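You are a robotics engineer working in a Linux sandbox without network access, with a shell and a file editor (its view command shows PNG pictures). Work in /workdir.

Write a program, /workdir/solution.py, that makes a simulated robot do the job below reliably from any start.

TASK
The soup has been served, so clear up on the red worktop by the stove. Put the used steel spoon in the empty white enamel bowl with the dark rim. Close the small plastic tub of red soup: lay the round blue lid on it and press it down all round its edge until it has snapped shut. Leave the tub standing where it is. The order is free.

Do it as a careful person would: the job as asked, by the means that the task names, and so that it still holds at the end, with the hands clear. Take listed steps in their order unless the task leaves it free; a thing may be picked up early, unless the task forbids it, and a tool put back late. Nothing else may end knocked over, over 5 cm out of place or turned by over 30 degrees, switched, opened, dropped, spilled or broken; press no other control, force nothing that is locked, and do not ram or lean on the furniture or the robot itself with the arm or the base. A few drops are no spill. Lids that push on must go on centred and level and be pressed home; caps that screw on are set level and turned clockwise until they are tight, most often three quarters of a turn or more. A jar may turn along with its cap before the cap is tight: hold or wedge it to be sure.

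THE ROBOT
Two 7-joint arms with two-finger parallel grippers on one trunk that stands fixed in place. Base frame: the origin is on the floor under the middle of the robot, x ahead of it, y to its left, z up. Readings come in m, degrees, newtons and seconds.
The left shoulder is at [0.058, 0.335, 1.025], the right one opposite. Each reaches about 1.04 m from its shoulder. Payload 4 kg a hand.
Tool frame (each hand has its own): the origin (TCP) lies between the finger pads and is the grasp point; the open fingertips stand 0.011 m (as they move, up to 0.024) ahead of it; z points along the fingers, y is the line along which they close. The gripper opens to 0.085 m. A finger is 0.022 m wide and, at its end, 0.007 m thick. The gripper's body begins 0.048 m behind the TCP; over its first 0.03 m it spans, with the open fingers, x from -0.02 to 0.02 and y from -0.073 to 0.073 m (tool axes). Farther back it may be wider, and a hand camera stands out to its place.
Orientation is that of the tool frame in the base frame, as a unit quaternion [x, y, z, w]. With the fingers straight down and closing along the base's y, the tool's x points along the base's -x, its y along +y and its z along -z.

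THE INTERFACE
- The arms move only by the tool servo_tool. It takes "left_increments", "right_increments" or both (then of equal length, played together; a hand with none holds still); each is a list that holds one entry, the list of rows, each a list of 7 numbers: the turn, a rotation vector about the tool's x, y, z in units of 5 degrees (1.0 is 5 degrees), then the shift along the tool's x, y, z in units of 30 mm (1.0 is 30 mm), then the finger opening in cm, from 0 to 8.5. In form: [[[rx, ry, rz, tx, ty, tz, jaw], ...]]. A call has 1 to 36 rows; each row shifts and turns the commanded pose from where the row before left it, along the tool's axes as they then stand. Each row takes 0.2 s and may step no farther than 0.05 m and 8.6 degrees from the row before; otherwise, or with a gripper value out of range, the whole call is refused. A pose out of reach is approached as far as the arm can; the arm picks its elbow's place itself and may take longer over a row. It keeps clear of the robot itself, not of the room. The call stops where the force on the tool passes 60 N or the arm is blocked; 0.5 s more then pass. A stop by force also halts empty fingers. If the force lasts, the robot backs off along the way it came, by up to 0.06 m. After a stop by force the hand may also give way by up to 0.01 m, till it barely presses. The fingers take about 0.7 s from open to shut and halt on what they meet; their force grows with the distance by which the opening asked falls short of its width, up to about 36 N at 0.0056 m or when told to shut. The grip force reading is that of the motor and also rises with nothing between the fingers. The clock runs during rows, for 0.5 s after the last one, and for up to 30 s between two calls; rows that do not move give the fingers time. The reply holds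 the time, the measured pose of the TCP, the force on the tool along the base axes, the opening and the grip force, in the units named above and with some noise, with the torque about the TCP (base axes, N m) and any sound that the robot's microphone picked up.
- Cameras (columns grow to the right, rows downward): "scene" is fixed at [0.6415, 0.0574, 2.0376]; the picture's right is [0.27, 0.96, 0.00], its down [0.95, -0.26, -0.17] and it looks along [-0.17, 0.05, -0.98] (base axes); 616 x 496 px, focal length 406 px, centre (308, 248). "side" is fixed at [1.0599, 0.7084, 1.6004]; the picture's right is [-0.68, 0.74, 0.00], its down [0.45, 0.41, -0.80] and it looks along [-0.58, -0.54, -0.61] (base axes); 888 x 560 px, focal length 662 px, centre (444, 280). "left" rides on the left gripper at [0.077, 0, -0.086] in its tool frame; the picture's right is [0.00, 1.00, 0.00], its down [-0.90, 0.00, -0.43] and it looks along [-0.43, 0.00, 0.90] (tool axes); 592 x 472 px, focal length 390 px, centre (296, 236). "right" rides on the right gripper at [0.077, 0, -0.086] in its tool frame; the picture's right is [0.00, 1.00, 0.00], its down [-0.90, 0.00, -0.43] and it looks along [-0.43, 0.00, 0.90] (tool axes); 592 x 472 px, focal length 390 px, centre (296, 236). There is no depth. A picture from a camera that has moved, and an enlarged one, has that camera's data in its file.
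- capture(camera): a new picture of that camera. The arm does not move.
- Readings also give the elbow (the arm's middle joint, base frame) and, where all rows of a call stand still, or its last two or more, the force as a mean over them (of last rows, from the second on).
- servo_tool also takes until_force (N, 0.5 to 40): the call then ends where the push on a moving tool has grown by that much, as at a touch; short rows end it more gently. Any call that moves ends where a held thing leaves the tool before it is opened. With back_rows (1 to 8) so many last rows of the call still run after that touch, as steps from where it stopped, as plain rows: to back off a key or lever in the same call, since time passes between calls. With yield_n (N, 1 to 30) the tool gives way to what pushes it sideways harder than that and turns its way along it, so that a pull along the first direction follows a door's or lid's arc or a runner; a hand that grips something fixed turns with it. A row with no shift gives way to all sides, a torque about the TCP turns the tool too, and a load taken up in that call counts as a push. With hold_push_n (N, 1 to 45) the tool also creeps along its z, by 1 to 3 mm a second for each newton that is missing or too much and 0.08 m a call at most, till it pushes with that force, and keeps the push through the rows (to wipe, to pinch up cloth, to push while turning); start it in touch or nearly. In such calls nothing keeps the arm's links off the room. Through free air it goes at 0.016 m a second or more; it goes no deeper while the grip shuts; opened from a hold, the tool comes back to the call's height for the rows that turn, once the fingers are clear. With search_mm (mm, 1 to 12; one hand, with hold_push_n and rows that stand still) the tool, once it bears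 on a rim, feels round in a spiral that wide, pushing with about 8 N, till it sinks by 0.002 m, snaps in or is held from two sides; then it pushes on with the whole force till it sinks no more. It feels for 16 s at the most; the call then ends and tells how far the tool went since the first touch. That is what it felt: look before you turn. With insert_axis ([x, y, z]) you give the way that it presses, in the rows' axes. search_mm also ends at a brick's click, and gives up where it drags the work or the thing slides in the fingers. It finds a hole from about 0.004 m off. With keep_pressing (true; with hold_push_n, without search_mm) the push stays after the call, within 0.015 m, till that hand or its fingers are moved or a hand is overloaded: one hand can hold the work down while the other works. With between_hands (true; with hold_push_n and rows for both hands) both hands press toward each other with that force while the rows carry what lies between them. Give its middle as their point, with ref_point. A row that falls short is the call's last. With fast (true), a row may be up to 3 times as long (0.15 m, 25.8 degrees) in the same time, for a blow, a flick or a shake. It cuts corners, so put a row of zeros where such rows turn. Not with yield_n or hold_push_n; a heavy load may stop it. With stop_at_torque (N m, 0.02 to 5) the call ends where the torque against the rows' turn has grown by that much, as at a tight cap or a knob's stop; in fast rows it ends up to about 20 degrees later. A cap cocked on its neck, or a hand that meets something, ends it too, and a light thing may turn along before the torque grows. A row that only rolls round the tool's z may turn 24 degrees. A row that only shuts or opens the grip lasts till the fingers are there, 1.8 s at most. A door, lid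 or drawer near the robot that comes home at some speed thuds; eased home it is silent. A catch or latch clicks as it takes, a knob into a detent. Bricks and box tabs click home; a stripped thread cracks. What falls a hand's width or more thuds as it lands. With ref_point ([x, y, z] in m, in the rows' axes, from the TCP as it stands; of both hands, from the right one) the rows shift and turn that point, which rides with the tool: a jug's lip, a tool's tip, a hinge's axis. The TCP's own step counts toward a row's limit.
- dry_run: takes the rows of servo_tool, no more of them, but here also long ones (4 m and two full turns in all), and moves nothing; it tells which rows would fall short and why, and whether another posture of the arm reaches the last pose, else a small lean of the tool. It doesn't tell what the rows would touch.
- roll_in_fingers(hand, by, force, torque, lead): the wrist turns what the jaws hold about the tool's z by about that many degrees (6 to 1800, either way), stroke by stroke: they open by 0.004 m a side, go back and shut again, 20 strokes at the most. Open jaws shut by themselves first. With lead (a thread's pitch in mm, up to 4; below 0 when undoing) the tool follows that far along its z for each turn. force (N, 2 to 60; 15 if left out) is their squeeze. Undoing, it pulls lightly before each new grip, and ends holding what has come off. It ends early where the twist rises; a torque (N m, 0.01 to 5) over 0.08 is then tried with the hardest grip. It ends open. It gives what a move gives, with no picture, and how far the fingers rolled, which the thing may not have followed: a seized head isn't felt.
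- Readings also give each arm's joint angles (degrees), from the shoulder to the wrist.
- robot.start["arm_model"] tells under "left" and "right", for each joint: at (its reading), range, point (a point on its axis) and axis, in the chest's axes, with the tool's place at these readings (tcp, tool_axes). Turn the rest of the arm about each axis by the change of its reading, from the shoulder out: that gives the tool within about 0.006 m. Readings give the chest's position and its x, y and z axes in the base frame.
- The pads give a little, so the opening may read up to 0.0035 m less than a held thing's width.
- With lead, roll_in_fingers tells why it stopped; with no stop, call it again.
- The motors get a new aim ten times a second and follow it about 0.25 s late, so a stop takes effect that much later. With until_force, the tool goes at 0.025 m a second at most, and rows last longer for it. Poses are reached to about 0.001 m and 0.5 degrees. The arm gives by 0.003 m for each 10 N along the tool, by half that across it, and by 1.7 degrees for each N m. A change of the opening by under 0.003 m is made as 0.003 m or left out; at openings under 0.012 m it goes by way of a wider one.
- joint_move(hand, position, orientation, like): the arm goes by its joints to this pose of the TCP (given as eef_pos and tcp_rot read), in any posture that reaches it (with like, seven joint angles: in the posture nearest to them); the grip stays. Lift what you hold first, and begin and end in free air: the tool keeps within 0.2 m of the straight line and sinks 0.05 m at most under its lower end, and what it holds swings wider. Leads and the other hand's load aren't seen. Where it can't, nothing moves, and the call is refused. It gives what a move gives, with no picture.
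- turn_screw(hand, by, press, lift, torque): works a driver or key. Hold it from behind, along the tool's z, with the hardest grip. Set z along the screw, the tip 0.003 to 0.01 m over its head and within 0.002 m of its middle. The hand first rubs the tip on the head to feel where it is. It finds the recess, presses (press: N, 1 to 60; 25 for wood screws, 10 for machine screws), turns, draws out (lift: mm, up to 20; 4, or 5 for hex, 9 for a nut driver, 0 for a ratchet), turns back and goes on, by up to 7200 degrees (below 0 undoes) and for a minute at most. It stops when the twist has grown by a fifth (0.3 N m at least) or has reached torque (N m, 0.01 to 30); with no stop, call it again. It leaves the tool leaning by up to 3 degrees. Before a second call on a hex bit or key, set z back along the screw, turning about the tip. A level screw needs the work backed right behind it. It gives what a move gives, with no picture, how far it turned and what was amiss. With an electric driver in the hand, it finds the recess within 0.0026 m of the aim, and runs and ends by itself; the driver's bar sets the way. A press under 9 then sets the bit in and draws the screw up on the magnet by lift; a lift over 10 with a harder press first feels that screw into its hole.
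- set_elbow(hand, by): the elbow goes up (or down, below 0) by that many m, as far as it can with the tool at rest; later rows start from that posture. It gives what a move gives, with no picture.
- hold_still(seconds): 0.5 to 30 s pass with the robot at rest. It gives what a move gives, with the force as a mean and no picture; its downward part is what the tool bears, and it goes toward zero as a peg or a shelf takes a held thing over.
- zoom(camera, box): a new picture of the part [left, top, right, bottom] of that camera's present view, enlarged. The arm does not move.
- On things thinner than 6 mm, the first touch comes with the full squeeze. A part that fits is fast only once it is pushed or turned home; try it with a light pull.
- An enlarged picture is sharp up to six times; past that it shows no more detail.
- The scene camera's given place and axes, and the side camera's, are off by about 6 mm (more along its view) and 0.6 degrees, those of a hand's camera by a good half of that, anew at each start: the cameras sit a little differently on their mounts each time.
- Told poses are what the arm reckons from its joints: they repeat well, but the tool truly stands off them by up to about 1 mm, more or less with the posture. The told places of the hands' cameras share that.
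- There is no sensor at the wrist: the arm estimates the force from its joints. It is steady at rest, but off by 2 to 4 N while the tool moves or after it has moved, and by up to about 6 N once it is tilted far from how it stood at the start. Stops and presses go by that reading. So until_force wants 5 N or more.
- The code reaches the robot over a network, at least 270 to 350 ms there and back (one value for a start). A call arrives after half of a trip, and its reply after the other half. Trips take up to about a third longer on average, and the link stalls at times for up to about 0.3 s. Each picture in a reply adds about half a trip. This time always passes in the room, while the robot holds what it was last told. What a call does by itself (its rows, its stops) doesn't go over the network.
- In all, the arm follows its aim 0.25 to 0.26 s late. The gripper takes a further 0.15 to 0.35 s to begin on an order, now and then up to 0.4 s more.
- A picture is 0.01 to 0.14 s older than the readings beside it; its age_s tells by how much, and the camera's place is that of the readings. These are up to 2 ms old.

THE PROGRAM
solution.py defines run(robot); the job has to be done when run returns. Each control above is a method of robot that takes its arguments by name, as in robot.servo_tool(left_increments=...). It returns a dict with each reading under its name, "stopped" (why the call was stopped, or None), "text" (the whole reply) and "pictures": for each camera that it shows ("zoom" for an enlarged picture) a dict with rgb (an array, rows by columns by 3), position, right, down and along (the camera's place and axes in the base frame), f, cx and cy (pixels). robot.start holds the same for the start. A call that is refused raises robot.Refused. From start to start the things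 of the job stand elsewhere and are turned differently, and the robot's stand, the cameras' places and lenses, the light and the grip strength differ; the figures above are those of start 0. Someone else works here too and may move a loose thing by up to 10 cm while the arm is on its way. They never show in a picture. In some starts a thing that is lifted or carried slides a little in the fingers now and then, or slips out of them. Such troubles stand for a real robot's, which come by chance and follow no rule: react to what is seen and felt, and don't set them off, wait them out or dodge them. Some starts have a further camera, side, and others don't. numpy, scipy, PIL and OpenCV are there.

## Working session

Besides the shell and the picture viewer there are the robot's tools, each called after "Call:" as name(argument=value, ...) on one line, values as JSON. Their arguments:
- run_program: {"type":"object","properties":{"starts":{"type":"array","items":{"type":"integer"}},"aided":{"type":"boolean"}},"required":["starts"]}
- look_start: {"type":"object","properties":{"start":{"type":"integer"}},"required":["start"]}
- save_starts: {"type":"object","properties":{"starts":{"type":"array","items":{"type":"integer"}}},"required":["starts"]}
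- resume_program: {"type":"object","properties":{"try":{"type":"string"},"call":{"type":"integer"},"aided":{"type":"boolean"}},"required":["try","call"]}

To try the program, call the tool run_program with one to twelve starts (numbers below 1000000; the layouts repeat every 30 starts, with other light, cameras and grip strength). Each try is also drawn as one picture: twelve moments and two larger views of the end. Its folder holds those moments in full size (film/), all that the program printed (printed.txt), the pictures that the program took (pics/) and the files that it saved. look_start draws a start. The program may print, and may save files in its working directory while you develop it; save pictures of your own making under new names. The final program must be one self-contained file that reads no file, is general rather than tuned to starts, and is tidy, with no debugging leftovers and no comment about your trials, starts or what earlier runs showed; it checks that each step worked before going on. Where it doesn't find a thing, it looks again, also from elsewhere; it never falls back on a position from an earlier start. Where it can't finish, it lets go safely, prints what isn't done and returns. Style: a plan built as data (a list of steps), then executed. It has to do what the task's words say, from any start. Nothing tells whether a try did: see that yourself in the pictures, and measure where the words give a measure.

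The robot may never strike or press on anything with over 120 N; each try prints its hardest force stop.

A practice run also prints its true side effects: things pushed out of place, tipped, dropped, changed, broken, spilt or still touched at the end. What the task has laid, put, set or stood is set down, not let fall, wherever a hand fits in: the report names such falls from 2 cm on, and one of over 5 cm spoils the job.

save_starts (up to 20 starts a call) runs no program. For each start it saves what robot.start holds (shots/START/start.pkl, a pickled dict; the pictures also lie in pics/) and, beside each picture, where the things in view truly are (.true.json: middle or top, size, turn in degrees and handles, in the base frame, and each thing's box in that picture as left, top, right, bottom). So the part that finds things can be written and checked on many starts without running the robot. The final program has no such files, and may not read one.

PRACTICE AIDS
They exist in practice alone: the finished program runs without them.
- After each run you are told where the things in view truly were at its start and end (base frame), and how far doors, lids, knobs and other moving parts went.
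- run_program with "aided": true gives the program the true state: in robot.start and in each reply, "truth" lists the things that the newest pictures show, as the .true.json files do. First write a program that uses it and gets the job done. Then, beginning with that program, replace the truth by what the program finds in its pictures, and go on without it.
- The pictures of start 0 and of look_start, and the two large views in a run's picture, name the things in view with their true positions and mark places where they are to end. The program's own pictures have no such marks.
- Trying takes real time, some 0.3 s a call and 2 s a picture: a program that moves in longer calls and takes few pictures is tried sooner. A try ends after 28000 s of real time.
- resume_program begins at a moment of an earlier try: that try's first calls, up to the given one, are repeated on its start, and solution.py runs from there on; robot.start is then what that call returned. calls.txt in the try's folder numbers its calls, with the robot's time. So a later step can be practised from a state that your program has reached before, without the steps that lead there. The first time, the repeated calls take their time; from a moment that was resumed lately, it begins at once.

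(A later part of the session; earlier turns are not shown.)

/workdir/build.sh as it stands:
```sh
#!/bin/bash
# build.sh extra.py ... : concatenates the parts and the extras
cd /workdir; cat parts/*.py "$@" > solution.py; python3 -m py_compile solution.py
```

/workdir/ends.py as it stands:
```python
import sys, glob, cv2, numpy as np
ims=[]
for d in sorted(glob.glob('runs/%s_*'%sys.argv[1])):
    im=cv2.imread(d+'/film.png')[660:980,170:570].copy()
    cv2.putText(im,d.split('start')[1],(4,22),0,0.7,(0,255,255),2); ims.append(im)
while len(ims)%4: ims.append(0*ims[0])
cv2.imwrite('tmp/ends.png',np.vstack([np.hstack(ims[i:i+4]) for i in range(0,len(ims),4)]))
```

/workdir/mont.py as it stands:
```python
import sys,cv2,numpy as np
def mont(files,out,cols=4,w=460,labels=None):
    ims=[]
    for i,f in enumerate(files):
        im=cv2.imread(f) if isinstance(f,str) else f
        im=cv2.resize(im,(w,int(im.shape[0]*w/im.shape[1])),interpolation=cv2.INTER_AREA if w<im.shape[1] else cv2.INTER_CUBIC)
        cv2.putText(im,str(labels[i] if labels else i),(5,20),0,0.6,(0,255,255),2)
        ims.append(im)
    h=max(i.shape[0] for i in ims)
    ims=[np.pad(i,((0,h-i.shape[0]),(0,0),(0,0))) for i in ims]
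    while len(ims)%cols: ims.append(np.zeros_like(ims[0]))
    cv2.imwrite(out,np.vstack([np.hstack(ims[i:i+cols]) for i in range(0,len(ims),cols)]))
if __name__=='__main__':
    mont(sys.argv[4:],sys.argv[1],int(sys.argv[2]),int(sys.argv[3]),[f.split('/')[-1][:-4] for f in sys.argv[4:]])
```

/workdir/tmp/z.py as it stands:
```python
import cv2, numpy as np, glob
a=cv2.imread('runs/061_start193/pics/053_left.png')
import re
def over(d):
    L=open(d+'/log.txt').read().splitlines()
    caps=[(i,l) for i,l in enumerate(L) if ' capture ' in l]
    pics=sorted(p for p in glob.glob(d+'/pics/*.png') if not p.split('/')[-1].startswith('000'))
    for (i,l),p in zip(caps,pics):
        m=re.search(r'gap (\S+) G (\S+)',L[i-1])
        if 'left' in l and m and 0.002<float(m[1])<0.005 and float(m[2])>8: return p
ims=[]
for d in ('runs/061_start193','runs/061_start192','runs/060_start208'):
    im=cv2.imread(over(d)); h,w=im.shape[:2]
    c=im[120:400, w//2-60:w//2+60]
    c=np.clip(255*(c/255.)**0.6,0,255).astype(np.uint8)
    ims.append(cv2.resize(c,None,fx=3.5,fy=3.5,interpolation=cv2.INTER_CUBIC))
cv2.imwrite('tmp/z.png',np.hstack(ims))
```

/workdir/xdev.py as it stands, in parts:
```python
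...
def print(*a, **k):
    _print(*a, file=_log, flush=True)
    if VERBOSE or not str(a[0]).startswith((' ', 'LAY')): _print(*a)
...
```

```bash
cd /workdir; python3 ends.py 063; sed -i "s#('runs/061_start193','runs/061_start192','runs/060_start208')#('runs/063_start236','runs/063_start239','runs/062_start218','runs/062_start221','runs/063_start238')#; s/fx=3.5,fy=3.5/fx=2.8,fy=2.8/" tmp/z.py; python3 tmp/z.py; for s in 236 239; do awk '/gap 0.00[23]/ && /servo_tool l/ && !f {f=1} f&&n<12{print; n++}' runs/063_start$s/log.txt | cut -c1-170; echo; done
```

```text
  #34 servo_tool l t=87 [0.6389, 0.1721, 0.9114] F [-1.9, -1.4, 1.2] gap 0.0027 G 19.7 [-42  77 -45  92 116 -53  62]
  #35 servo_tool l t=89 [0.6385, 0.172, 0.9314] F [-2.5, -1.5, 0.8] gap 0.0027 G 20.3 [-42  74 -45  94 115 -53  60]
  #36 servo_tool l t=91 [0.6388, 0.1722, 1.0476] F [-1.5, -0.8, 1.2] gap 0.0027 G 19.9 [-44  61 -50  95 113 -54  49]
  #37 servo_tool l t=95 [0.7799, -0.0121, 1.1351] F [-1.1, -2.5, -0.3] gap 0.0032 G 20.4 [49 42 32 54  6 43 55]
  #38 capture left 
    fit_round -> ([ 0.8834 -0.0126  0.994 ], 0.900)
  #39 servo_tool l t=100 [0.7774, -0.0124, 1.0453] F [-1.4, -1.6, -0.1] gap 0.0032 G 20.8 [52 45 34 66  8 29 49]
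  #40 servo_tool l t=103 [0.7778, -0.013, 1.0258] F [-1.0, -1.8, 1.2] gap 0.0032 G 20.1 [53 47 36 68  8 26 46]
  #41 servo_tool l t=105 [0.7783, -0.0122, 1.025] F [-0.5, -1.2, 0.5] gap 0.02 G 0.1 [53 47 36 68  8 26 46]
  #42 servo_tool l t=106 [0.7617, -0.0124, 1.0377] F [0.3, -1.6, -0.2] gap 0.02 G 0.1 [55 44 37 71  9 26 46]
  #43 servo_tool l t=108 [0.7387, -0.0131, 1.0561] F [0.2, -1.3, -1.4] gap 0.02 G 0.0 [58 41 38 74 11 27 45]
  #44 servo_tool l t=110 [0.6915, 0.0347, 1.1608] F [-0.7, -2.7, 0.2] gap 0.02 G 0.1 [61 28 40 76 13 36 50]

  #34 servo_tool l t=87 [0.633, 0.1683, 0.9114] F [0.5, 1.8, -2.0] gap 0.0029 G 29.8 [-22  67 -11  89 -82  83  64]
  #35 servo_tool l t=88 [0.6325, 0.1678, 0.9318] F [1.6, 1.7, -4.6] gap 0.0032 G 30.1 [-22  64 -11  90 -83  83  63]
  #36 servo_tool l t=91 [0.6326, 0.1676, 1.0461] F [1.1, 1.6, -2.7] gap 0.0032 G 29.7 [-22  51 -12  92 -84  84  52]
  #37 servo_tool l t=95 [0.876, 0.003, 1.1359] F [1.3, 2.4, -1.6] gap 0.0029 G 29.5 [ 35  53  50  36 -50  50 -75]
  #38 capture left 
    fit_round -> ([ 0.9725 -0.0324  0.994 ], 0.911)
  #39 servo_tool l t=101 [0.8729, 0.0027, 1.0447] F [1.8, 1.1, 0.2] gap 0.0029 G 29.8 [ 38  54  43  52 -54  35 -65]
  #40 servo_tool l t=104 [0.8743, 0.0037, 1.0265] F [0.4, 1.9, 3.0] gap 0.0032 G 29.7 [ 38  54  41  54 -55  32 -62]
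  #41 servo_tool l t=105 [0.8741, 0.0035, 1.0252] F [2.2, 1.2, -0.1] gap 0.02 G 0.0 [ 38  55  41  53 -54  33 -63]
  #42 servo_tool l t=107 [0.8589, 0.0084, 1.0376] F [2.3, 1.2, -0.6] gap 0.02 G 0.1 [ 39  52  41  57 -54  32 -61]
  #43 servo_tool l t=108 [0.8366, 0.0171, 1.056] F [3.3, 2.2, -0.8] gap 0.02 G 0.2 [ 41  47  41  62 -53  31 -59]
  #44 servo_tool l t=110 [0.75, 0.0934, 1.1598] F [2.1, 0.6, -0.2] gap 0.02 G 0.0 [ 46  29  46  76 -47  36 -56]
```

View /workdir/tmp/z.png

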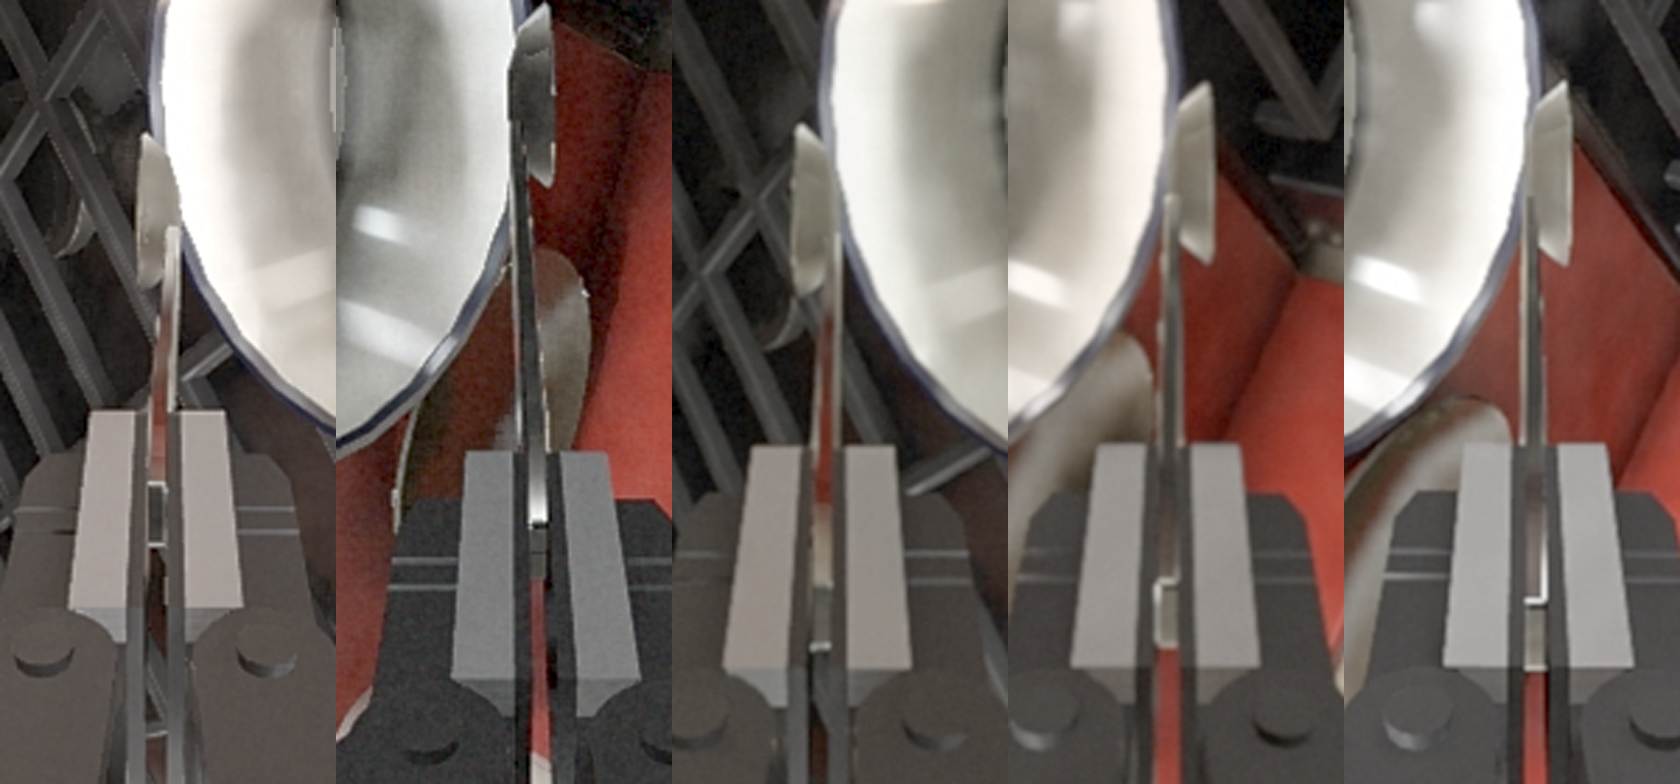

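View /workdir/tmp/ends.png

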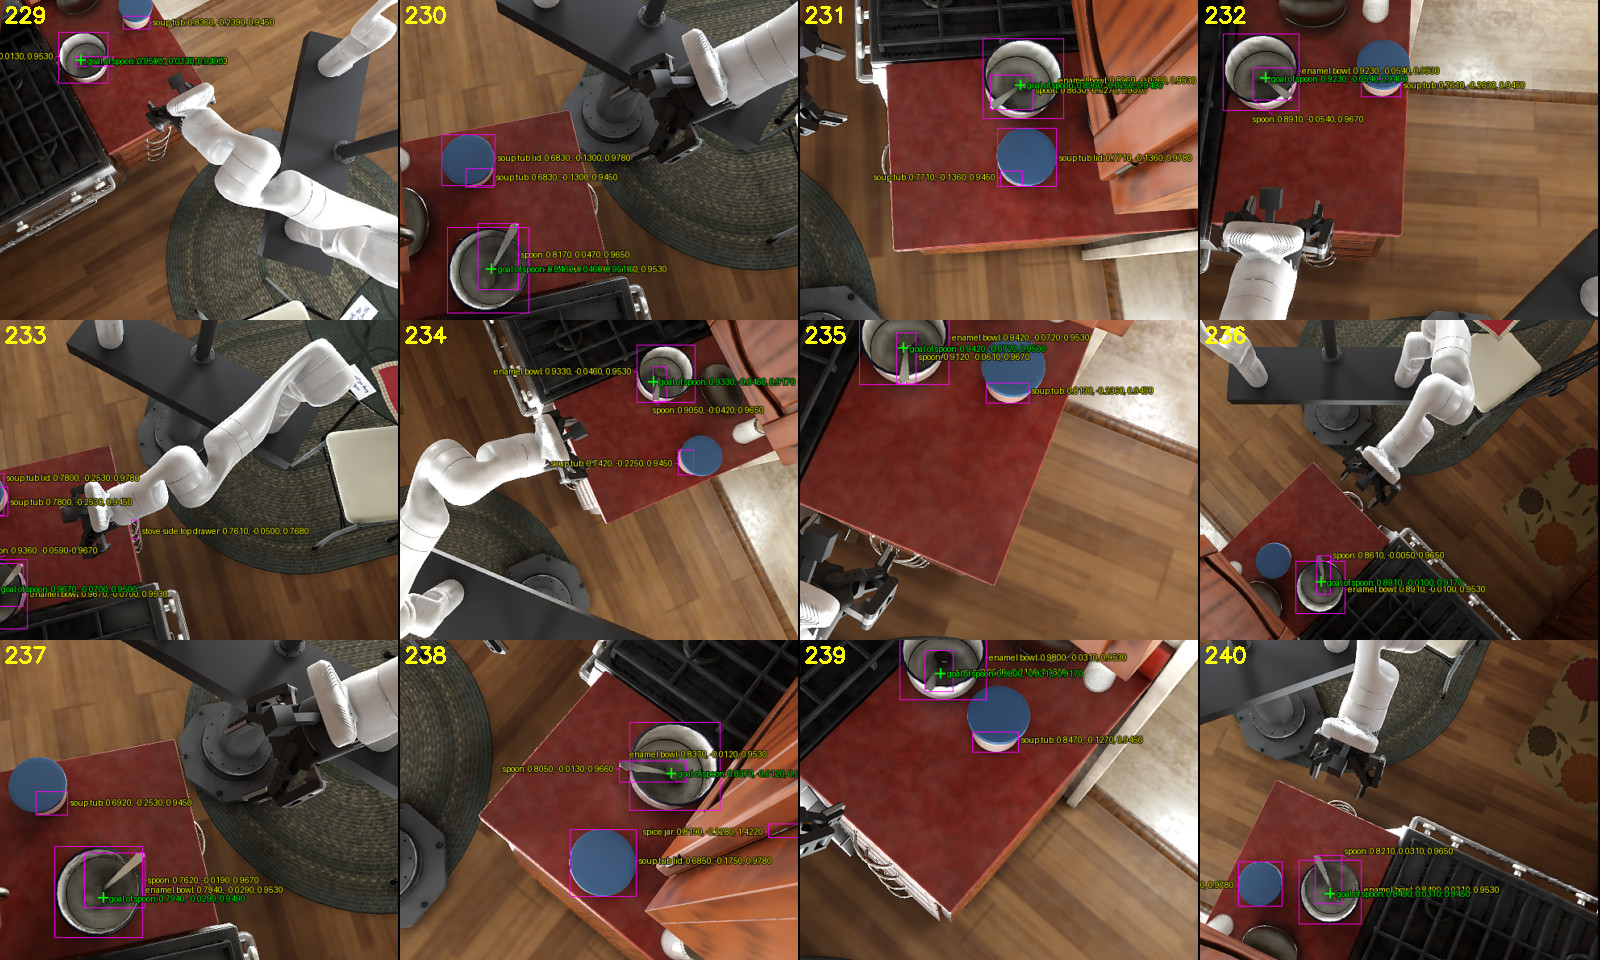

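```bash
cd /workdir; cat > t_slip.py <<'EOF'
import re, glob, os, numpy as np
def vec(s): return np.array([float(x) for x in re.findall(r'-?\d+\.?\d*(?:e-?\d+)?', s)])
for d in sorted(glob.glob('runs/05[0-9]_*')+glob.glob('runs/06*_*')):
    if not os.path.exists(d+'/log.txt'): continue
    L=open(d+'/log.txt').read().splitlines(); pos=None; out=[]; odd=False; fits=[]; lastlid=None; top=None; after=False
    def flush():
        global fits, odd
        if fits:
            c,n,s=max(fits,key=lambda f:f[2]); r=np.linalg.norm((c-pos)[:2]); t=np.degrees(np.arccos(min(1,n[2])))
            out.append('r%.0f/t%.0f/s%.1f/g%s'%(r*1000,t,s,gap)); odd|= abs(r-0.067)>0.005 or t>7
        fits=[]
    for l in L:
        m=re.match(r'\s+in hand -> \((\[.*?\]), (\[.*?\]), ([\d.]+)',l)
        if m: fits.append((vec(m[1]),vec(m[2]),float(m[3]))); continue
        flush()
        m=re.match(r'  #\d+ \w+ r t=\d+ (\[.*?\]).*gap (\S+)',l)
        if m: pos=vec(m[1]); gap=m[2]
        m=re.search(r'fit_worktop -> .*array\((\[.*?\])\).*float64\((\S+?)\)',l)
        if m: top=vec(m[1]),np.radians(float(m[2]))
        if 'slipped' in l: out.append('SLIP'); odd=True; after=True
        m=re.match(r'\s+find_lid -> \((\[.*?\])',l)
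        if m and after:
            q=vec(m[1])-top[0]; out.append('back at v=%.0f'%(1000*(-np.sin(top[1])*q[0]+np.cos(top[1])*q[1]))); after=False
    if odd: print(d[5:],*out)
EOF
python3 t_slip.py
```

```text
050_start145 r60/t18/s0.8/g0.0091 SLIP back at v=21 r64/t29/s0.9/g0.0091 SLIP back at v=25 r58/t4/s0.9/g0.0095 r59/t3/s0.9/g0.0095 r58/t3/s0.9/g0.0095
050_start149 r61/t18/s0.8/g0.0095 SLIP back at v=18 r65/t3/s0.9/g0.0095 r64/t5/s0.9/g0.0095 r64/t4/s0.9/g0.0095
050_start151 r57/t5/s0.8/g0.0096 r56/t4/s0.9/g0.0096 r56/t4/s0.9/g0.0096
050_start152 r60/t21/s0.8/g0.0088 SLIP back at v=23 r64/t4/s0.9/g0.0096 r65/t8/s0.8/g0.0096 r69/t9/s0.7/g0.0096
050_start157 r63/t4/s0.8/g0.0095 r61/t17/s0.9/g0.0092 SLIP back at v=20 r66/t33/s1.0/g0.0088 SLIP back at v=30 r66/t3/s0.9/g0.0095 r64/t1/s0.9/g0.0095 r64/t1/s0.9/g0.0095
052_start160 r62/t4/s0.7/g0.0095 r59/t6/s0.8/g0.0095 r60/t6/s0.8/g0.0095
052_start175 r62/t21/s0.8/g0.0091 SLIP back at v=24 r64/t14/s0.8/g0.0091 SLIP back at v=25 r64/t4/s0.9/g0.0096 r64/t1/s1.0/g0.0096 r64/t1/s0.9/g0.0096
052_start176 r64/t35/s1.0/g0.0088 SLIP back at v=31 r67/t3/s0.9/g0.0096 r66/t1/s0.9/g0.0096 r67/t1/s0.9/g0.0096
053_start165 r61/t3/s0.9/g0.0097 r65/t2/s0.9/g0.0097 r65/t2/s0.9/g0.0097
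053_start168 r79/t11/s0.8/g0.0096 r66/t8/s0.8/g0.0096 r67/t8/s0.7/g0.0096
053_start182 r75/t4/s0.8/g0.0095 r64/t1/s0.8/g0.0095 r65/t1/s0.9/g0.0095
053_start183 r64/t24/s0.9/g0.0092 SLIP back at v=26 r64/t3/s0.8/g0.0096 r63/t2/s1.0/g0.0096 r63/t1/s0.9/g0.0096
053_start184 r66/t17/s0.8/g0.0096 SLIP back at v=23 r64/t28/s0.9/g0.0089 SLIP back at v=28 r65/t4/s0.8/g0.0096 r50/t2/s0.8/g0.0096 r51/t2/s0.8/g0.0096
053_start186 r60/t8/s0.7/g0.0092 r60/t6/s0.8/g0.0092 r60/t9/s0.8/g0.0092
055_start184 r48/t3/s0.9/g0.0096 r48/t2/s0.9/g0.0096
056_start151 r69/t10/s0.8/g0.0096 r68/t6/s0.8/g0.0096 r68/t8/s0.8/g0.0096
056_start171 r58/t4/s0.8/g0.0096 r60/t2/s0.9/g0.0096 r60/t2/s0.9/g0.0096
056_start172 r60/t4/s0.8/g0.0096 r62/t2/s0.9/g0.0096 r62/t2/s0.9/g0.0096
056_start177 r64/t32/s0.9/g0.0087 SLIP back at v=27 r65/t20/s0.9/g0.0095 SLIP back at v=30 r65/t3/s0.8/g0.0095 r61/t2/s0.9/g0.0095 r62/t2/s0.9/g0.0095
056_start178 r75/t4/s0.8/g0.0095 r65/t2/s0.9/g0.0095 r65/t1/s0.8/g0.0095
056_start184 r74/t4/s0.8/g0.0096 r62/t1/s0.9/g0.0096 r62/t1/s0.9/g0.0096
060_start203 r65/t4/s0.8/g0.0095 r60/t2/s0.9/g0.0095 r60/t2/s0.9/g0.0095
060_start206 r61/t2/s0.7/g0.0096 r67/t2/s0.9/g0.0096 r66/t2/s0.8/g0.0096
060_start208 r64/t24/s0.9/g0.0088 SLIP back at v=23 r64/t2/s0.8/g0.0096 r63/t3/s0.8/g0.0096 r62/t5/s0.8/g0.0096
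060_start212 r65/t21/s0.8/g0.0092 SLIP back at v=24 r65/t4/s0.8/g0.0096 r66/t2/s0.8/g0.0096 r65/t2/s0.9/g0.0096
060_start216 r65/t17/s0.9/g0.0096 SLIP back at v=24 r67/t4/s1.0/g0.0096 r61/t3/s0.9/g0.0096 r61/t3/s0.9/g0.0096
061_start193 r61/t44/s0.9/g0.008 SLIP back at v=35 r64/t3/s0.9/g0.0097 r64/t1/s0.9/g0.0097 r64/t2/s0.9/g0.0097
061_start196 r78/t5/s0.8/g0.0096 r67/t2/s0.9/g0.0096 r67/t2/s0.9/g0.0096
061_start201 r56/t4/s0.9/g0.0096 r57/t2/s1.0/g0.0096 r58/t2/s0.9/g0.0096
061_start212 r65/t4/s0.8/g0.0096 r61/t3/s0.9/g0.0096 r61/t2/s0.9/g0.0096
061_start216 r66/t3/s0.9/g0.0096 r60/t3/s0.9/g0.0096 r60/t2/s0.9/g0.0096
062_start218 r76/t4/s0.8/g0.0096 r64/t2/s0.9/g0.0096 r64/t1/s0.9/g0.0096
062_start219 r64/t23/s0.9/g0.0091 SLIP back at v=26 r66/t3/s0.9/g0.0095 r64/t9/s0.8/g0.0095 r64/t9/s0.8/g0.0095
062_start221 r75/t4/s0.8/g0.0096 r63/t1/s0.9/g0.0096 r63/t1/s0.9/g0.0096
062_start222 r61/t5/s0.8/g0.0097 r62/t2/s0.9/g0.0097 r61/t2/s0.9/g0.0097
062_start224 r64/t32/s1.0/g0.0088 SLIP back at v=31 r65/t3/s0.9/g0.0096 r65/t1/s0.9/g0.0096 r65/t1/s0.9/g0.0096
062_start226 r65/t4/s0.9/g0.0095 r56/t2/s0.9/g0.0095 r57/t2/s0.9/g0.0095
063_start239 r66/t4/s0.9/g0.0096 r61/t3/s0.9/g0.0096 r59/t4/s0.8/g0.0096
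063_start240 r66/t14/s0.8/g0.0097 SLIP back at v=23 r66/t4/s0.9/g0.0097 r66/t1/s0.9/g0.0097 r66/t1/s0.9/g0.0097
```

```bash
cd /workdir; rm -rf parts_v5; cp -r parts parts_v5; ./build.sh; md5sum solution.py; grep -c "development only\|Spy" solution.py; tail -5 solution.py
```

```text
80c3424f03d05e53637eb136007d10ce  solution.py
0
            print(f'That did not work: {trouble}.')
            if not recover(job):
                break
    for goal in PLAN:
        print(f'{"Done" if goal.done(job) else "NOT DONE"}: {goal.name}.')
```

Call:
run_program(starts=[1020,1021,1022,1023,1024,1025,1026,1027,1028,1029,1030,1031])

```text
start 1020: the program ran to its end; ended at 467 s after 202 calls; force stops 0; side effects: none; picture: runs/064_start1020/film.png
truly, at the start (base frame, m): spoon middle [0.765, 0.171, 0.914], turned 73.0 degrees; enamel bowl middle [0.849, 0.031, 0.953], turned -49.0 degrees; soup tub middle [0.765, -0.14, 0.945], turned -85.0 degrees; soup tub lid middle [0.597, -0.04, 0.915], turned -135.0 degrees
truly, at the end (base frame, m): spoon middle [0.818, 0.032, 0.966], turned 0.0 degrees; enamel bowl middle [0.849, 0.031, 0.953], turned -49.0 degrees; soup tub middle [0.766, -0.139, 0.945], turned -85.0 degrees; soup tub lid middle [0.766, -0.139, 0.978], turned -135.0 degrees
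truly, parts that move: front right burner knob turns from 0 (shut) to 170 (open) degrees: 0 at the start, 0 to 0 on the way, 0 at the end; stove-side top drawer slides from 0 (shut) to 410 (open) mm: 0 at the start, 0 to 0 on the way, 0 at the end; back right burner knob turns from 0 (shut) to 170 (open) degrees: 0 at the start, 0 to 0 on the way, 0 at the end; stove-side second drawer slides from 0 (shut) to 410 (open) mm: 0 at the start, 0 to 0 on the way, 0 at the end
Now: put the spoon in the bowl.
That did not work: the spoon is no longer where it was.
Now: put the spoon in the bowl.
Now: lay the lid on the tub.
That did not work: the lid has slipped in the fingers.
Now: lay the lid on the tub.
Now: centre the lid.
Now: press the lid shut all round.
Done: put the spoon in the bowl.
Done: lay the lid on the tub.
Done: centre the lid.
Done: press the lid shut all round.

start 1021: the program ran to its end; ended at 347 s after 148 calls; force stops 0; side effects: none; picture: runs/064_start1021/film.png
truly, at the start (base frame, m): spoon middle [0.65, 0.147, 0.914], turned -128.0 degrees; enamel bowl middle [0.91, -0.04, 0.953], turned -46.0 degrees; soup tub middle [0.771, -0.2, 0.945], turned 133.0 degrees; soup tub lid middle [0.609, -0.071, 0.915], turned -135.0 degrees
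truly, at the end (base frame, m): spoon middle [0.877, -0.041, 0.967], turned 0.0 degrees; enamel bowl middle [0.91, -0.04, 0.953], turned -46.0 degrees; soup tub middle [0.773, -0.199, 0.945], turned 133.0 degrees
truly, parts that move: front right burner knob turns from 0 (shut) to 170 (open) degrees: 0 at the start, 0 to 0 on the way, 0 at the end; stove-side top drawer slides from 0 (shut) to 410 (open) mm: 0 at the start, 0 to 0 on the way, 0 at the end; back right burner knob turns from 0 (shut) to 170 (open) degrees: 0 at the start, 0 to 0 on the way, 0 at the end; stove-side second drawer slides from 0 (shut) to 410 (open) mm: 0 at the start, 0 to 0 on the way, 0 at the end; hood light switch turns from -12 (shut) to 12 (open) degrees: -12 at the start, -12 to -12 on the way, -12 at the end
Now: put the spoon in the bowl.
Now: lay the lid on the tub.
Now: centre the lid.
Now: press the lid shut all round.
Done: put the spoon in the bowl.
Done: lay the lid on the tub.
Done: centre the lid.
Done: press the lid shut all round.

start 1022: the program ran to its end; ended at 645 s after 281 calls; force stops 0; side effects: soup tub lid on the floor; picture: runs/064_start1022/film.png
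truly, at the start (base frame, m): spoon middle [0.712, 0.077, 0.914], turned -105.0 degrees; enamel bowl middle [0.837, -0.116, 0.953], turned -14.0 degrees; soup tub middle [0.742, -0.327, 0.945], turned -113.0 degrees; soup tub lid middle [0.604, -0.137, 0.915], turned -135.0 degrees
truly, at the end (base frame, m): spoon middle [0.804, -0.116, 0.967], turned 1.0 degrees; enamel bowl middle [0.837, -0.116, 0.953], turned -14.0 degrees; soup tub middle [0.742, -0.327, 0.945], turned -113.0 degrees
truly, parts that move: stove-side top drawer slides from 0 (shut) to 410 (open) mm: 0 at the start, 0 to 0 on the way, 0 at the end; front right burner knob turns from 0 (shut) to 170 (open) degrees: 0 at the start, 0 to 0 on the way, 0 at the end; back right burner knob turns from 0 (shut) to 170 (open) degrees: 0 at the start, 0 to 0 on the way, 0 at the end; stove-side second drawer slides from 0 (shut) to 410 (open) mm: 0 at the start, 0 to 0 on the way, 0 at the end
Now: put the spoon in the bowl.
Now: lay the lid on the tub.
That did not work: the lid has slipped in the fingers.
Now: lay the lid on the tub.
That did not work: the lid or the tub is not to be seen.
Now: lay the lid on the tub.
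That did not work: the lid or the tub is not to be seen.
Now: lay the lid on the tub.
That did not work: the lid or the tub is not to be seen.
Now: lay the lid on the tub.
That did not work: the lid or the tub is not to be seen.
Now: lay the lid on the tub.
That did not work: the lid or the tub is not to be seen.
Now: lay the lid on the tub.
That did not work: the lid or the tub is not to be seen.
Now: lay the lid on the tub.
That did not work: the lid or the tub is not to be seen.
Now: lay the lid on the tub.
That did not work: the lid or the tub is not to be seen.
Now: lay the lid on the tub.
That did not work: the lid or the tub is not to be seen.
Now: lay the lid on the tub.
That did not work: the lid or the tub is not to be seen.
Now: lay the lid on the tub.
That did not work: the lid or the tub is not to be seen.
Now: lay the lid on the tub.
That did not work: the lid or the tub is not to be seen.
Now: lay the lid on the tub.
That did not work: the lid or the tub is not to be seen.
Now: lay the lid on the tub.
That did not work: the lid or the tub is not to be seen.
Now: lay the lid on the tub.
That did not work: the lid or the tub is not to be seen.
Now: lay the lid on the tub.
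That did not work: the lid or the tub is not to be seen.
Now: lay the lid on the tub.
That did not work: the lid or the tub is not to be seen.
Now: lay the lid on the tub.
That did not work: the lid or the tub is not to be seen.
Now: lay the lid on the tub.
That did not work: the lid or the tub is not to be seen.
Done: put the spoon in the bowl.
NOT DONE: lay the lid on the tub.
NOT DONE: centre the lid.
NOT DONE: press the lid shut all round.

start 1023: the program ran to its end; ended at 351 s after 144 calls; force stops 0; side effects: none; picture: runs/064_start1023/film.png
truly, at the start (base frame, m): spoon middle [0.603, 0.026, 0.914], turned 38.0 degrees; enamel bowl middle [0.841, -0.03, 0.953], turned 46.0 degrees; soup tub middle [0.757, -0.193, 0.945], turned 17.0 degrees; soup tub lid middle [0.636, -0.099, 0.915], turned -135.0 degrees
truly, at the end (base frame, m): spoon middle [0.812, -0.017, 0.966], turned -20.0 degrees; enamel bowl middle [0.841, -0.03, 0.953], turned 46.0 degrees; soup tub middle [0.759, -0.19, 0.945], turned 17.0 degrees
truly, parts that move: stove-side top drawer slides from 0 (shut) to 410 (open) mm: 0 at the start, 0 to 0 on the way, 0 at the end; front right burner knob turns from 0 (shut) to 170 (open) degrees: 0 at the start, 0 to 0 on the way, 0 at the end; stove-side second drawer slides from 0 (shut) to 410 (open) mm: 0 at the start, 0 to 0 on the way, 0 at the end; back right burner knob turns from 0 (shut) to 170 (open) degrees: 0 at the start, 0 to 0 on the way, 0 at the end; end wall cabinet door turns from 0 (shut) to 95 (open) degrees: 0 at the start, 0 to 0 on the way, 0 at the end
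Now: put the spoon in the bowl.
Now: lay the lid on the tub.
Now: centre the lid.
Now: press the lid shut all round.
Done: put the spoon in the bowl.
Done: lay the lid on the tub.
Done: centre the lid.
Done: press the lid shut all round.

start 1024: the program ran to its end; ended at 359 s after 159 calls; force stops 0; side effects: none; picture: runs/064_start1024/film.png
truly, at the start (base frame, m): spoon middle [0.667, 0.145, 0.914], turned -80.0 degrees; enamel bowl middle [0.809, 0.016, 0.953], turned -45.0 degrees; soup tub middle [0.638, -0.147, 0.945], turned 50.0 degrees; soup tub lid middle [0.549, -0.011, 0.915], turned -135.0 degrees
truly, at the end (base frame, m): spoon middle [0.78, 0.026, 0.966], turned -20.0 degrees; enamel bowl middle [0.809, 0.016, 0.953], turned -45.0 degrees; soup tub middle [0.635, -0.141, 0.945], turned 51.0 degrees
truly, parts that move: front right burner knob turns from 0 (shut) to 170 (open) degrees: 0 at the start, 0 to 0 on the way, 0 at the end; stove-side top drawer slides from 0 (shut) to 410 (open) mm: 0 at the start, 0 to 0 on the way, 0 at the end; back right burner knob turns from 0 (shut) to 170 (open) degrees: 0 at the start, 0 to 0 on the way, 0 at the end; stove-side second drawer slides from 0 (shut) to 410 (open) mm: 0 at the start, 0 to 0 on the way, 0 at the end; end wall cabinet door turns from 0 (shut) to 95 (open) degrees: 0 at the start, 0 to 0 on the way, 0 at the end
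Now: put the spoon in the bowl.
That did not work: the spoon is no longer where it was.
Now: put the spoon in the bowl.
Now: lay the lid on the tub.
Now: centre the lid.
Now: press the lid shut all round.
Done: put the spoon in the bowl.
Done: lay the lid on the tub.
Done: centre the lid.
Done: press the lid shut all round.

start 1025: the program ran to its end; ended at 339 s after 152 calls; force stops 0; side effects: none; picture: runs/064_start1025/film.png
truly, at the start (base frame, m): spoon middle [0.8, 0.146, 0.914], turned 150.0 degrees; enamel bowl middle [0.975, -0.034, 0.953], turned -135.0 degrees; soup tub middle [0.8, -0.243, 0.945], turned 25.0 degrees
truly, at the end (base frame, m): spoon middle [0.95, -0.021, 0.965], turned -17.0 degrees; enamel bowl middle [0.975, -0.034, 0.953], turned -135.0 degrees; soup tub middle [0.801, -0.243, 0.945], turned 25.0 degrees
truly, parts that move: stove-side top drawer slides from 0 (shut) to 410 (open) mm: 0 at the start, 0 to 0 on the way, 0 at the end; front right burner knob turns from 0 (shut) to 170 (open) degrees: 0 at the start, 0 to 0 on the way, 0 at the end; back right burner knob turns from 0 (shut) to 170 (open) degrees: 0 at the start, 0 to 0 on the way, 0 at the end; stove-side second drawer slides from 0 (shut) to 410 (open) mm: 0 at the start, 0 to 0 on the way, 0 at the end; end wall cabinet door turns from 0 (shut) to 95 (open) degrees: 0 at the start, 0 to 0 on the way, 0 at the end
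Now: put the spoon in the bowl.
Now: lay the lid on the tub.
Now: press the lid shut all round.
Done: put the spoon in the bowl.
Done: lay the lid on the tub.
Done: centre the lid.
Done: press the lid shut all round.

start 1026: the program ran to its end; ended at 380 s after 164 calls; force stops 0; side effects: none; picture: runs/064_start1026/film.png
truly, at the start (base frame, m): spoon middle [0.754, 0.158, 0.914], turned -4.0 degrees; enamel bowl middle [0.915, -0.039, 0.953], turned 42.0 degrees; soup tub middle [0.791, -0.187, 0.945], turned 9.0 degrees; soup tub lid middle [0.662, -0.054, 0.915], turned -135.0 degrees
truly, at the end (base frame, m): spoon middle [0.884, -0.039, 0.966], turned 0.0 degrees; enamel bowl middle [0.915, -0.039, 0.953], turned 42.0 degrees; soup tub middle [0.791, -0.187, 0.945], turned 9.0 degrees
truly, parts that move: front right burner knob turns from 0 (shut) to 170 (open) degrees: 0 at the start, 0 to 0 on the way, 0 at the end; stove-side top drawer slides from 0 (shut) to 410 (open) mm: 0 at the start, 0 to 0 on the way, 0 at the end; back right burner knob turns from 0 (shut) to 170 (open) degrees: 0 at the start, 0 to 0 on the way, 0 at the end; stove-side second drawer slides from 0 (shut) to 410 (open) mm: 0 at the start, 0 to 0 on the way, 0 at the end; hood light switch turns from -12 (shut) to 12 (open) degrees: -12 at the start, -12 to -12 on the way, -12 at the end; end wall cabinet door turns from 0 (shut) to 95 (open) degrees: 0 at the start, 0 to 0 on the way, 0 at the end
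Now: put the spoon in the bowl.
That did not work: the fingers missed the spoon.
Now: put the spoon in the bowl.
Now: lay the lid on the tub.
Now: press the lid shut all round.
Done: put the spoon in the bowl.
Done: lay the lid on the tub.
Done: centre the lid.
Done: press the lid shut all round.

start 1027: the program ran to its end; ended at 333 s after 142 calls; force stops 0; side effects: none; picture: runs/064_start1027/film.png
truly, at the start (base frame, m): spoon middle [0.685, 0.094, 0.914], turned 57.0 degrees; enamel bowl middle [0.9, -0.06, 0.953], turned 46.0 degrees; soup tub middle [0.745, -0.235, 0.945], turned -77.0 degrees; soup tub lid middle [0.628, -0.09, 0.915], turned -135.0 degrees
truly, at the end (base frame, m): spoon middle [0.868, -0.061, 0.967], turned -1.0 degrees; enamel bowl middle [0.9, -0.06, 0.953], turned 46.0 degrees; soup tub middle [0.746, -0.235, 0.945], turned -76.0 degrees
truly, parts that move: stove-side top drawer slides from 0 (shut) to 410 (open) mm: 0 at the start, 0 to 0 on the way, 0 at the end; front right burner knob turns from 0 (shut) to 170 (open) degrees: 0 at the start, 0 to 0 on the way, 0 at the end; back right burner knob turns from 0 (shut) to 170 (open) degrees: 0 at the start, 0 to 0 on the way, 0 at the end; stove-side second drawer slides from 0 (shut) to 410 (open) mm: 0 at the start, 0 to 0 on the way, 0 at the end
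Now: put the spoon in the bowl.
That did not work: the spoon is no longer where it was.
Now: put the spoon in the bowl.
Now: lay the lid on the tub.
Now: press the lid shut all round.
Done: put the spoon in the bowl.
Done: lay the lid on the tub.
Done: centre the lid.
Done: press the lid shut all round.

start 1028: the program ran to its end; ended at 344 s after 144 calls; force stops 0; side effects: none; picture: runs/064_start1028/film.png
truly, at the start (base frame, m): spoon middle [0.751, 0.12, 0.914], turned 24.0 degrees; enamel bowl middle [0.878, -0.008, 0.953], turned -135.0 degrees; soup tub middle [0.793, -0.171, 0.945], turned 26.0 degrees; soup tub lid middle [0.605, -0.068, 0.915], turned -135.0 degrees
truly, at the end (base frame, m): spoon middle [0.844, -0.007, 0.967], turned -1.0 degrees; enamel bowl middle [0.878, -0.008, 0.953], turned -135.0 degrees; soup tub middle [0.794, -0.171, 0.945], turned 25.0 degrees
truly, parts that move: front right burner knob turns from 0 (shut) to 170 (open) degrees: 0 at the start, 0 to 0 on the way, 0 at the end; stove-side top drawer slides from 0 (shut) to 410 (open) mm: 0 at the start, 0 to 0 on the way, 0 at the end; back right burner knob turns from 0 (shut) to 170 (open) degrees: 0 at the start, 0 to 0 on the way, 0 at the end; stove-side second drawer slides from 0 (shut) to 410 (open) mm: 0 at the start, 0 to 0 on the way, 0 at the end
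Now: put the spoon in the bowl.
That did not work: the spoon is no longer where it was.
Now: put the spoon in the bowl.
Now: lay the lid on the tub.
Now: press the lid shut all round.
Done: put the spoon in the bowl.
Done: lay the lid on the tub.
Done: centre the lid.
Done: press the lid shut all round.

start 1029: the program ran to its end; ended at 328 s after 142 calls; force stops 0; side effects: none; picture: runs/064_start1029/film.png
truly, at the start (base frame, m): spoon middle [0.687, 0.092, 0.914], turned 20.0 degrees; enamel bowl middle [0.877, -0.052, 0.953], turned 89.0 degrees; soup tub middle [0.731, -0.181, 0.945], turned 39.0 degrees; soup tub lid middle [0.631, -0.094, 0.915], turned -135.0 degrees
truly, at the end (base frame, m): spoon middle [0.845, -0.052, 0.966], turned -1.0 degrees; enamel bowl middle [0.877, -0.052, 0.953], turned 89.0 degrees; soup tub middle [0.733, -0.18, 0.945], turned 39.0 degrees
truly, parts that move: stove-side top drawer slides from 0 (shut) to 410 (open) mm: 0 at the start, 0 to 0 on the way, 0 at the end; front right burner knob turns from 0 (shut) to 170 (open) degrees: 0 at the start, 0 to 0 on the way, 0 at the end; back right burner knob turns from 0 (shut) to 170 (open) degrees: 0 at the start, 0 to 0 on the way, 0 at the end; stove-side second drawer slides from 0 (shut) to 410 (open) mm: 0 at the start, 0 to 0 on the way, 0 at the end
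Now: put the spoon in the bowl.
That did not work: the spoon is no longer where it was.
Now: put the spoon in the bowl.
Now: lay the lid on the tub.
Now: press the lid shut all round.
Done: put the spoon in the bowl.
Done: lay the lid on the tub.
Done: centre the lid.
Done: press the lid shut all round.

start 1030: the program ran to its end; ended at 531 s after 223 calls; force stops 0; side effects: none; picture: runs/064_start1030/film.png
truly, at the start (base frame, m): spoon middle [0.767, 0.076, 0.914], turned 22.0 degrees; enamel bowl middle [0.933, -0.037, 0.953], turned -115.0 degrees; soup tub middle [0.811, -0.201, 0.945], turned 16.0 degrees
truly, at the end (base frame, m): spoon middle [0.906, -0.037, 0.965], turned 0.0 degrees; enamel bowl middle [0.933, -0.037, 0.953], turned -115.0 degrees; soup tub middle [0.816, -0.2, 0.945], turned 17.0 degrees
truly, parts that move: stove-side top drawer slides from 0 (shut) to 410 (open) mm: 0 at the start, 0 to 0 on the way, 0 at the end; stove-side second drawer slides from 0 (shut) to 410 (open) mm: 0 at the start, 0 to 0 on the way, 0 at the end; back right burner knob turns from 0 (shut) to 170 (open) degrees: 0 at the start, 0 to 0 on the way, 0 at the end
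Now: put the spoon in the bowl.
That did not work: the spoon is no longer where it was.
Now: put the spoon in the bowl.
Now: lay the lid on the tub.
That did not work: the lid has slipped in the fingers.
Now: lay the lid on the tub.
That did not work: the lid has slipped in the fingers.
Now: lay the lid on the tub.
That did not work: the lid has slipped in the fingers.
Now: lay the lid on the tub.
Now: centre the lid.
Now: press the lid shut all round.
Done: put the spoon in the bowl.
Done: lay the lid on the tub.
Done: centre the lid.
Done: press the lid shut all round.

start 1031: the program ran to its end; ended at 300 s after 129 calls; force stops 0; side effects: none; picture: runs/064_start1031/film.png
truly, at the start (base frame, m): spoon middle [0.728, 0.134, 0.914], turned -141.0 degrees; enamel bowl middle [0.894, 0.018, 0.953], turned -146.0 degrees; soup tub middle [0.731, -0.157, 0.945], turned 131.0 degrees
truly, at the end (base frame, m): spoon middle [0.861, 0.019, 0.967], turned 0.0 degrees; enamel bowl middle [0.894, 0.018, 0.953], turned -146.0 degrees; soup tub middle [0.732, -0.157, 0.945], turned 131.0 degrees
truly, parts that move: front right burner knob turns from 0 (shut) to 170 (open) degrees: 0 at the start, 0 to 0 on the way, 0 at the end; stove-side top drawer slides from 0 (shut) to 410 (open) mm: 0 at the start, 0 to 0 on the way, 0 at the end; back right burner knob turns from 0 (shut) to 170 (open) degrees: 0 at the start, 0 to 0 on the way, 0 at the end; stove-side second drawer slides from 0 (shut) to 410 (open) mm: 0 at the start, 0 to 0 on the way, 0 at the end; end wall cabinet door turns from 0 (shut) to 95 (open) degrees: 0 at the start, 0 to 0 on the way, 0 at the end
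Now: put the spoon in the bowl.
Now: lay the lid on the tub.
Now: press the lid shut all round.
Done: put the spoon in the bowl.
Done: lay the lid on the tub.
Done: centre the lid.
Done: press the lid shut all round.
```

```bash
cd /workdir; d=runs/064_start1022; ls $d/pics/*.png | head -32 | xargs -n1 basename | tr '\n' ' '; ls $d/film | tr '\n' ' '; sed -n 46,100p $d/calls.txt | tr '\n' ';'
```

```text
000_left.png 000_right.png 000_scene.png 000_side.png 001_scene.png 006_left.png 013_right.png 018_right.png 033_left.png 040_left.png 051_left.png 063_left.png 070_right.png 072_right.png 078_right.png 087_right.png 097_right.png 107_left.png 109_left.png 112_left.png 116_right.png 120_left.png 122_left.png 124_left.png 128_right.png 131_left.png 134_left.png 136_left.png 139_right.png 143_left.png 145_left.png 147_left.png 00_0s.png 01_22s.png 02_55s.png 03_82s.png 04_107s.png 05_145s.png 06_201s.png 07_254s.png 08_315s.png 09_396s.png 10_523s.png 11_645s.png 46 122.4 s capture;47 128.0 s joint_move;48 129.7 s servo_tool;49 133.4 s joint_move;50 135.3 s servo_tool;51 135.7 s capture;52 138.0 s servo_tool;53 138.4 s capture;54 141.2 s servo_tool;55 145.2 s servo_tool;56 146.5 s servo_tool;57 148.8 s servo_tool;58 149.2 s capture;59 151.0 s servo_tool;60 152.8 s servo_tool;61 158.1 s joint_move;62 163.1 s joint_move;63 164.5 s servo_tool;64 166.7 s servo_tool;65 167.0 s capture;66 169.3 s servo_tool;67 170.3 s servo_tool;68 173.0 s servo_tool;69 174.6 s servo_tool;70 175.8 s servo_tool;71 177.4 s servo_tool;72 179.0 s servo_tool;73 181.1 s servo_tool;74 181.4 s capture;75 185.4 s servo_tool;76 187.2 s servo_tool;77 188.7 s servo_tool;78 190.3 s servo_tool;79 192.9 s servo_tool;80 201.4 s joint_move;81 205.0 s joint_move;82 205.3 s capture;83 209.3 s joint_move;84 209.6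 s capture;85 212.6 s joint_move;86 212.9 s capture;87 216.2 s joint_move;88 219.6 s joint_move;89 221.3 s servo_tool;90 221.6 s capture;91 225.3 s joint_move;92 228.8 s joint_move;93 229.1 s capture;94 232.6 s joint_move;95 232.9 s capture;96 235.7 s joint_move;97 236.1 s capture;98 239.3 s joint_move;99 242.7 s joint_move;100 242.9 s capture;
```

View /workdir/runs/064_start1022/film.png

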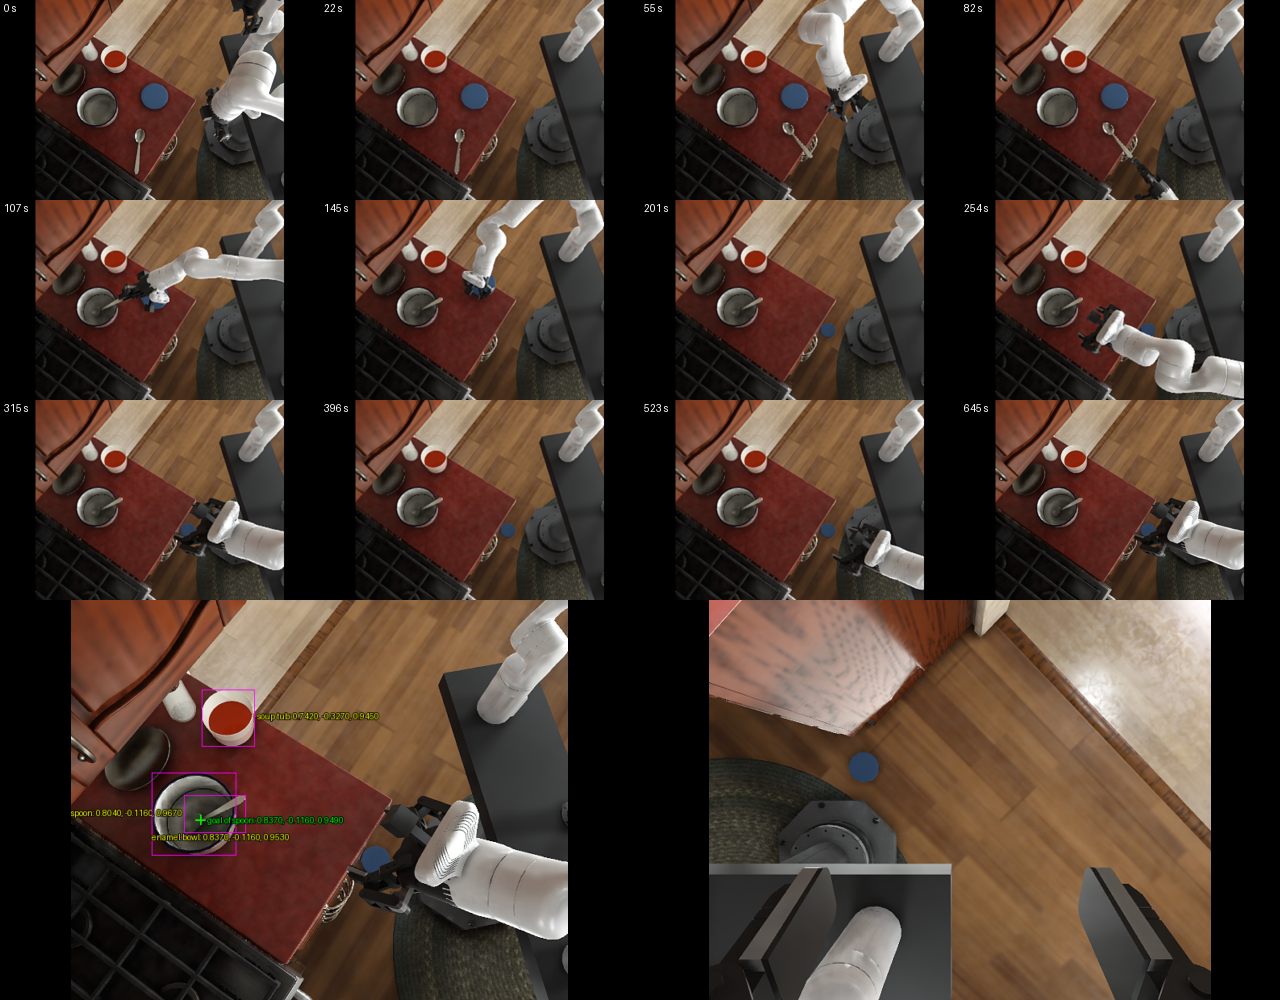

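```bash
cd /workdir; d=runs/064_start1022; python3 mont.py tmp/m.png 3 590 $d/pics/{087_right,097_right,107_left}.png; cat $d/pics/097_right.json; echo; cat $d/pics/087_right.json; echo; cat xres.py x10.py
```

```text
{"position": [0.4533, -0.2451, 1.0604], "right": [-0.0028, 0.0012, 1.0], "down": [0.5638, -0.8259, 0.0025], "along": [0.8259, 0.5638, 0.0016], "f": 389.6, "cx": 296.0, "cy": 236.0, "age_s": 0.047}
{"position": [0.3923, -0.3283, 1.0], "right": [-0.0027, 0.0007, 1.0], "down": [0.564, -0.8258, 0.0022], "along": [0.8258, 0.564, 0.0019], "f": 389.6, "cx": 296.0, "cy": 236.0, "age_s": 0.02}

import pickle
def resumed(robot, s, side, jaw, **scene):
    robot = Spy(robot)
    now = robot.start; robot.start = pickle.load(open(f'/workdir/shots/{s}/start.pkl', 'rb'))
    job = Job(robot)
    if 'left_eef_pos' not in now: now = robot.hold_still(seconds=0.5)
    for arm in job.arms.values():
        arm.reply = now; arm.aim = arm.pose
    job.arm = job.arms[side]; job.arm.jaw = jaw
    job.scene = Scene(**scene)
    return job
VERBOSE = True

def run(robot):
    job = resumed(robot, 4, 'right', 0.0, top=Worktop(np.array([0.3931, 0.0203, 0.91]), -45.0), tub=np.array([0.6381, -0.1474, 0.98]))
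    job.way = 65, 54.99
    _sj = job.arm.set_jaws
    def sj(o): _sj(o); job.robot.capture(camera='right')
    job.arm.set_jaws = sj
    lay_lid(job)
    job.robot.capture(camera='scene')
```

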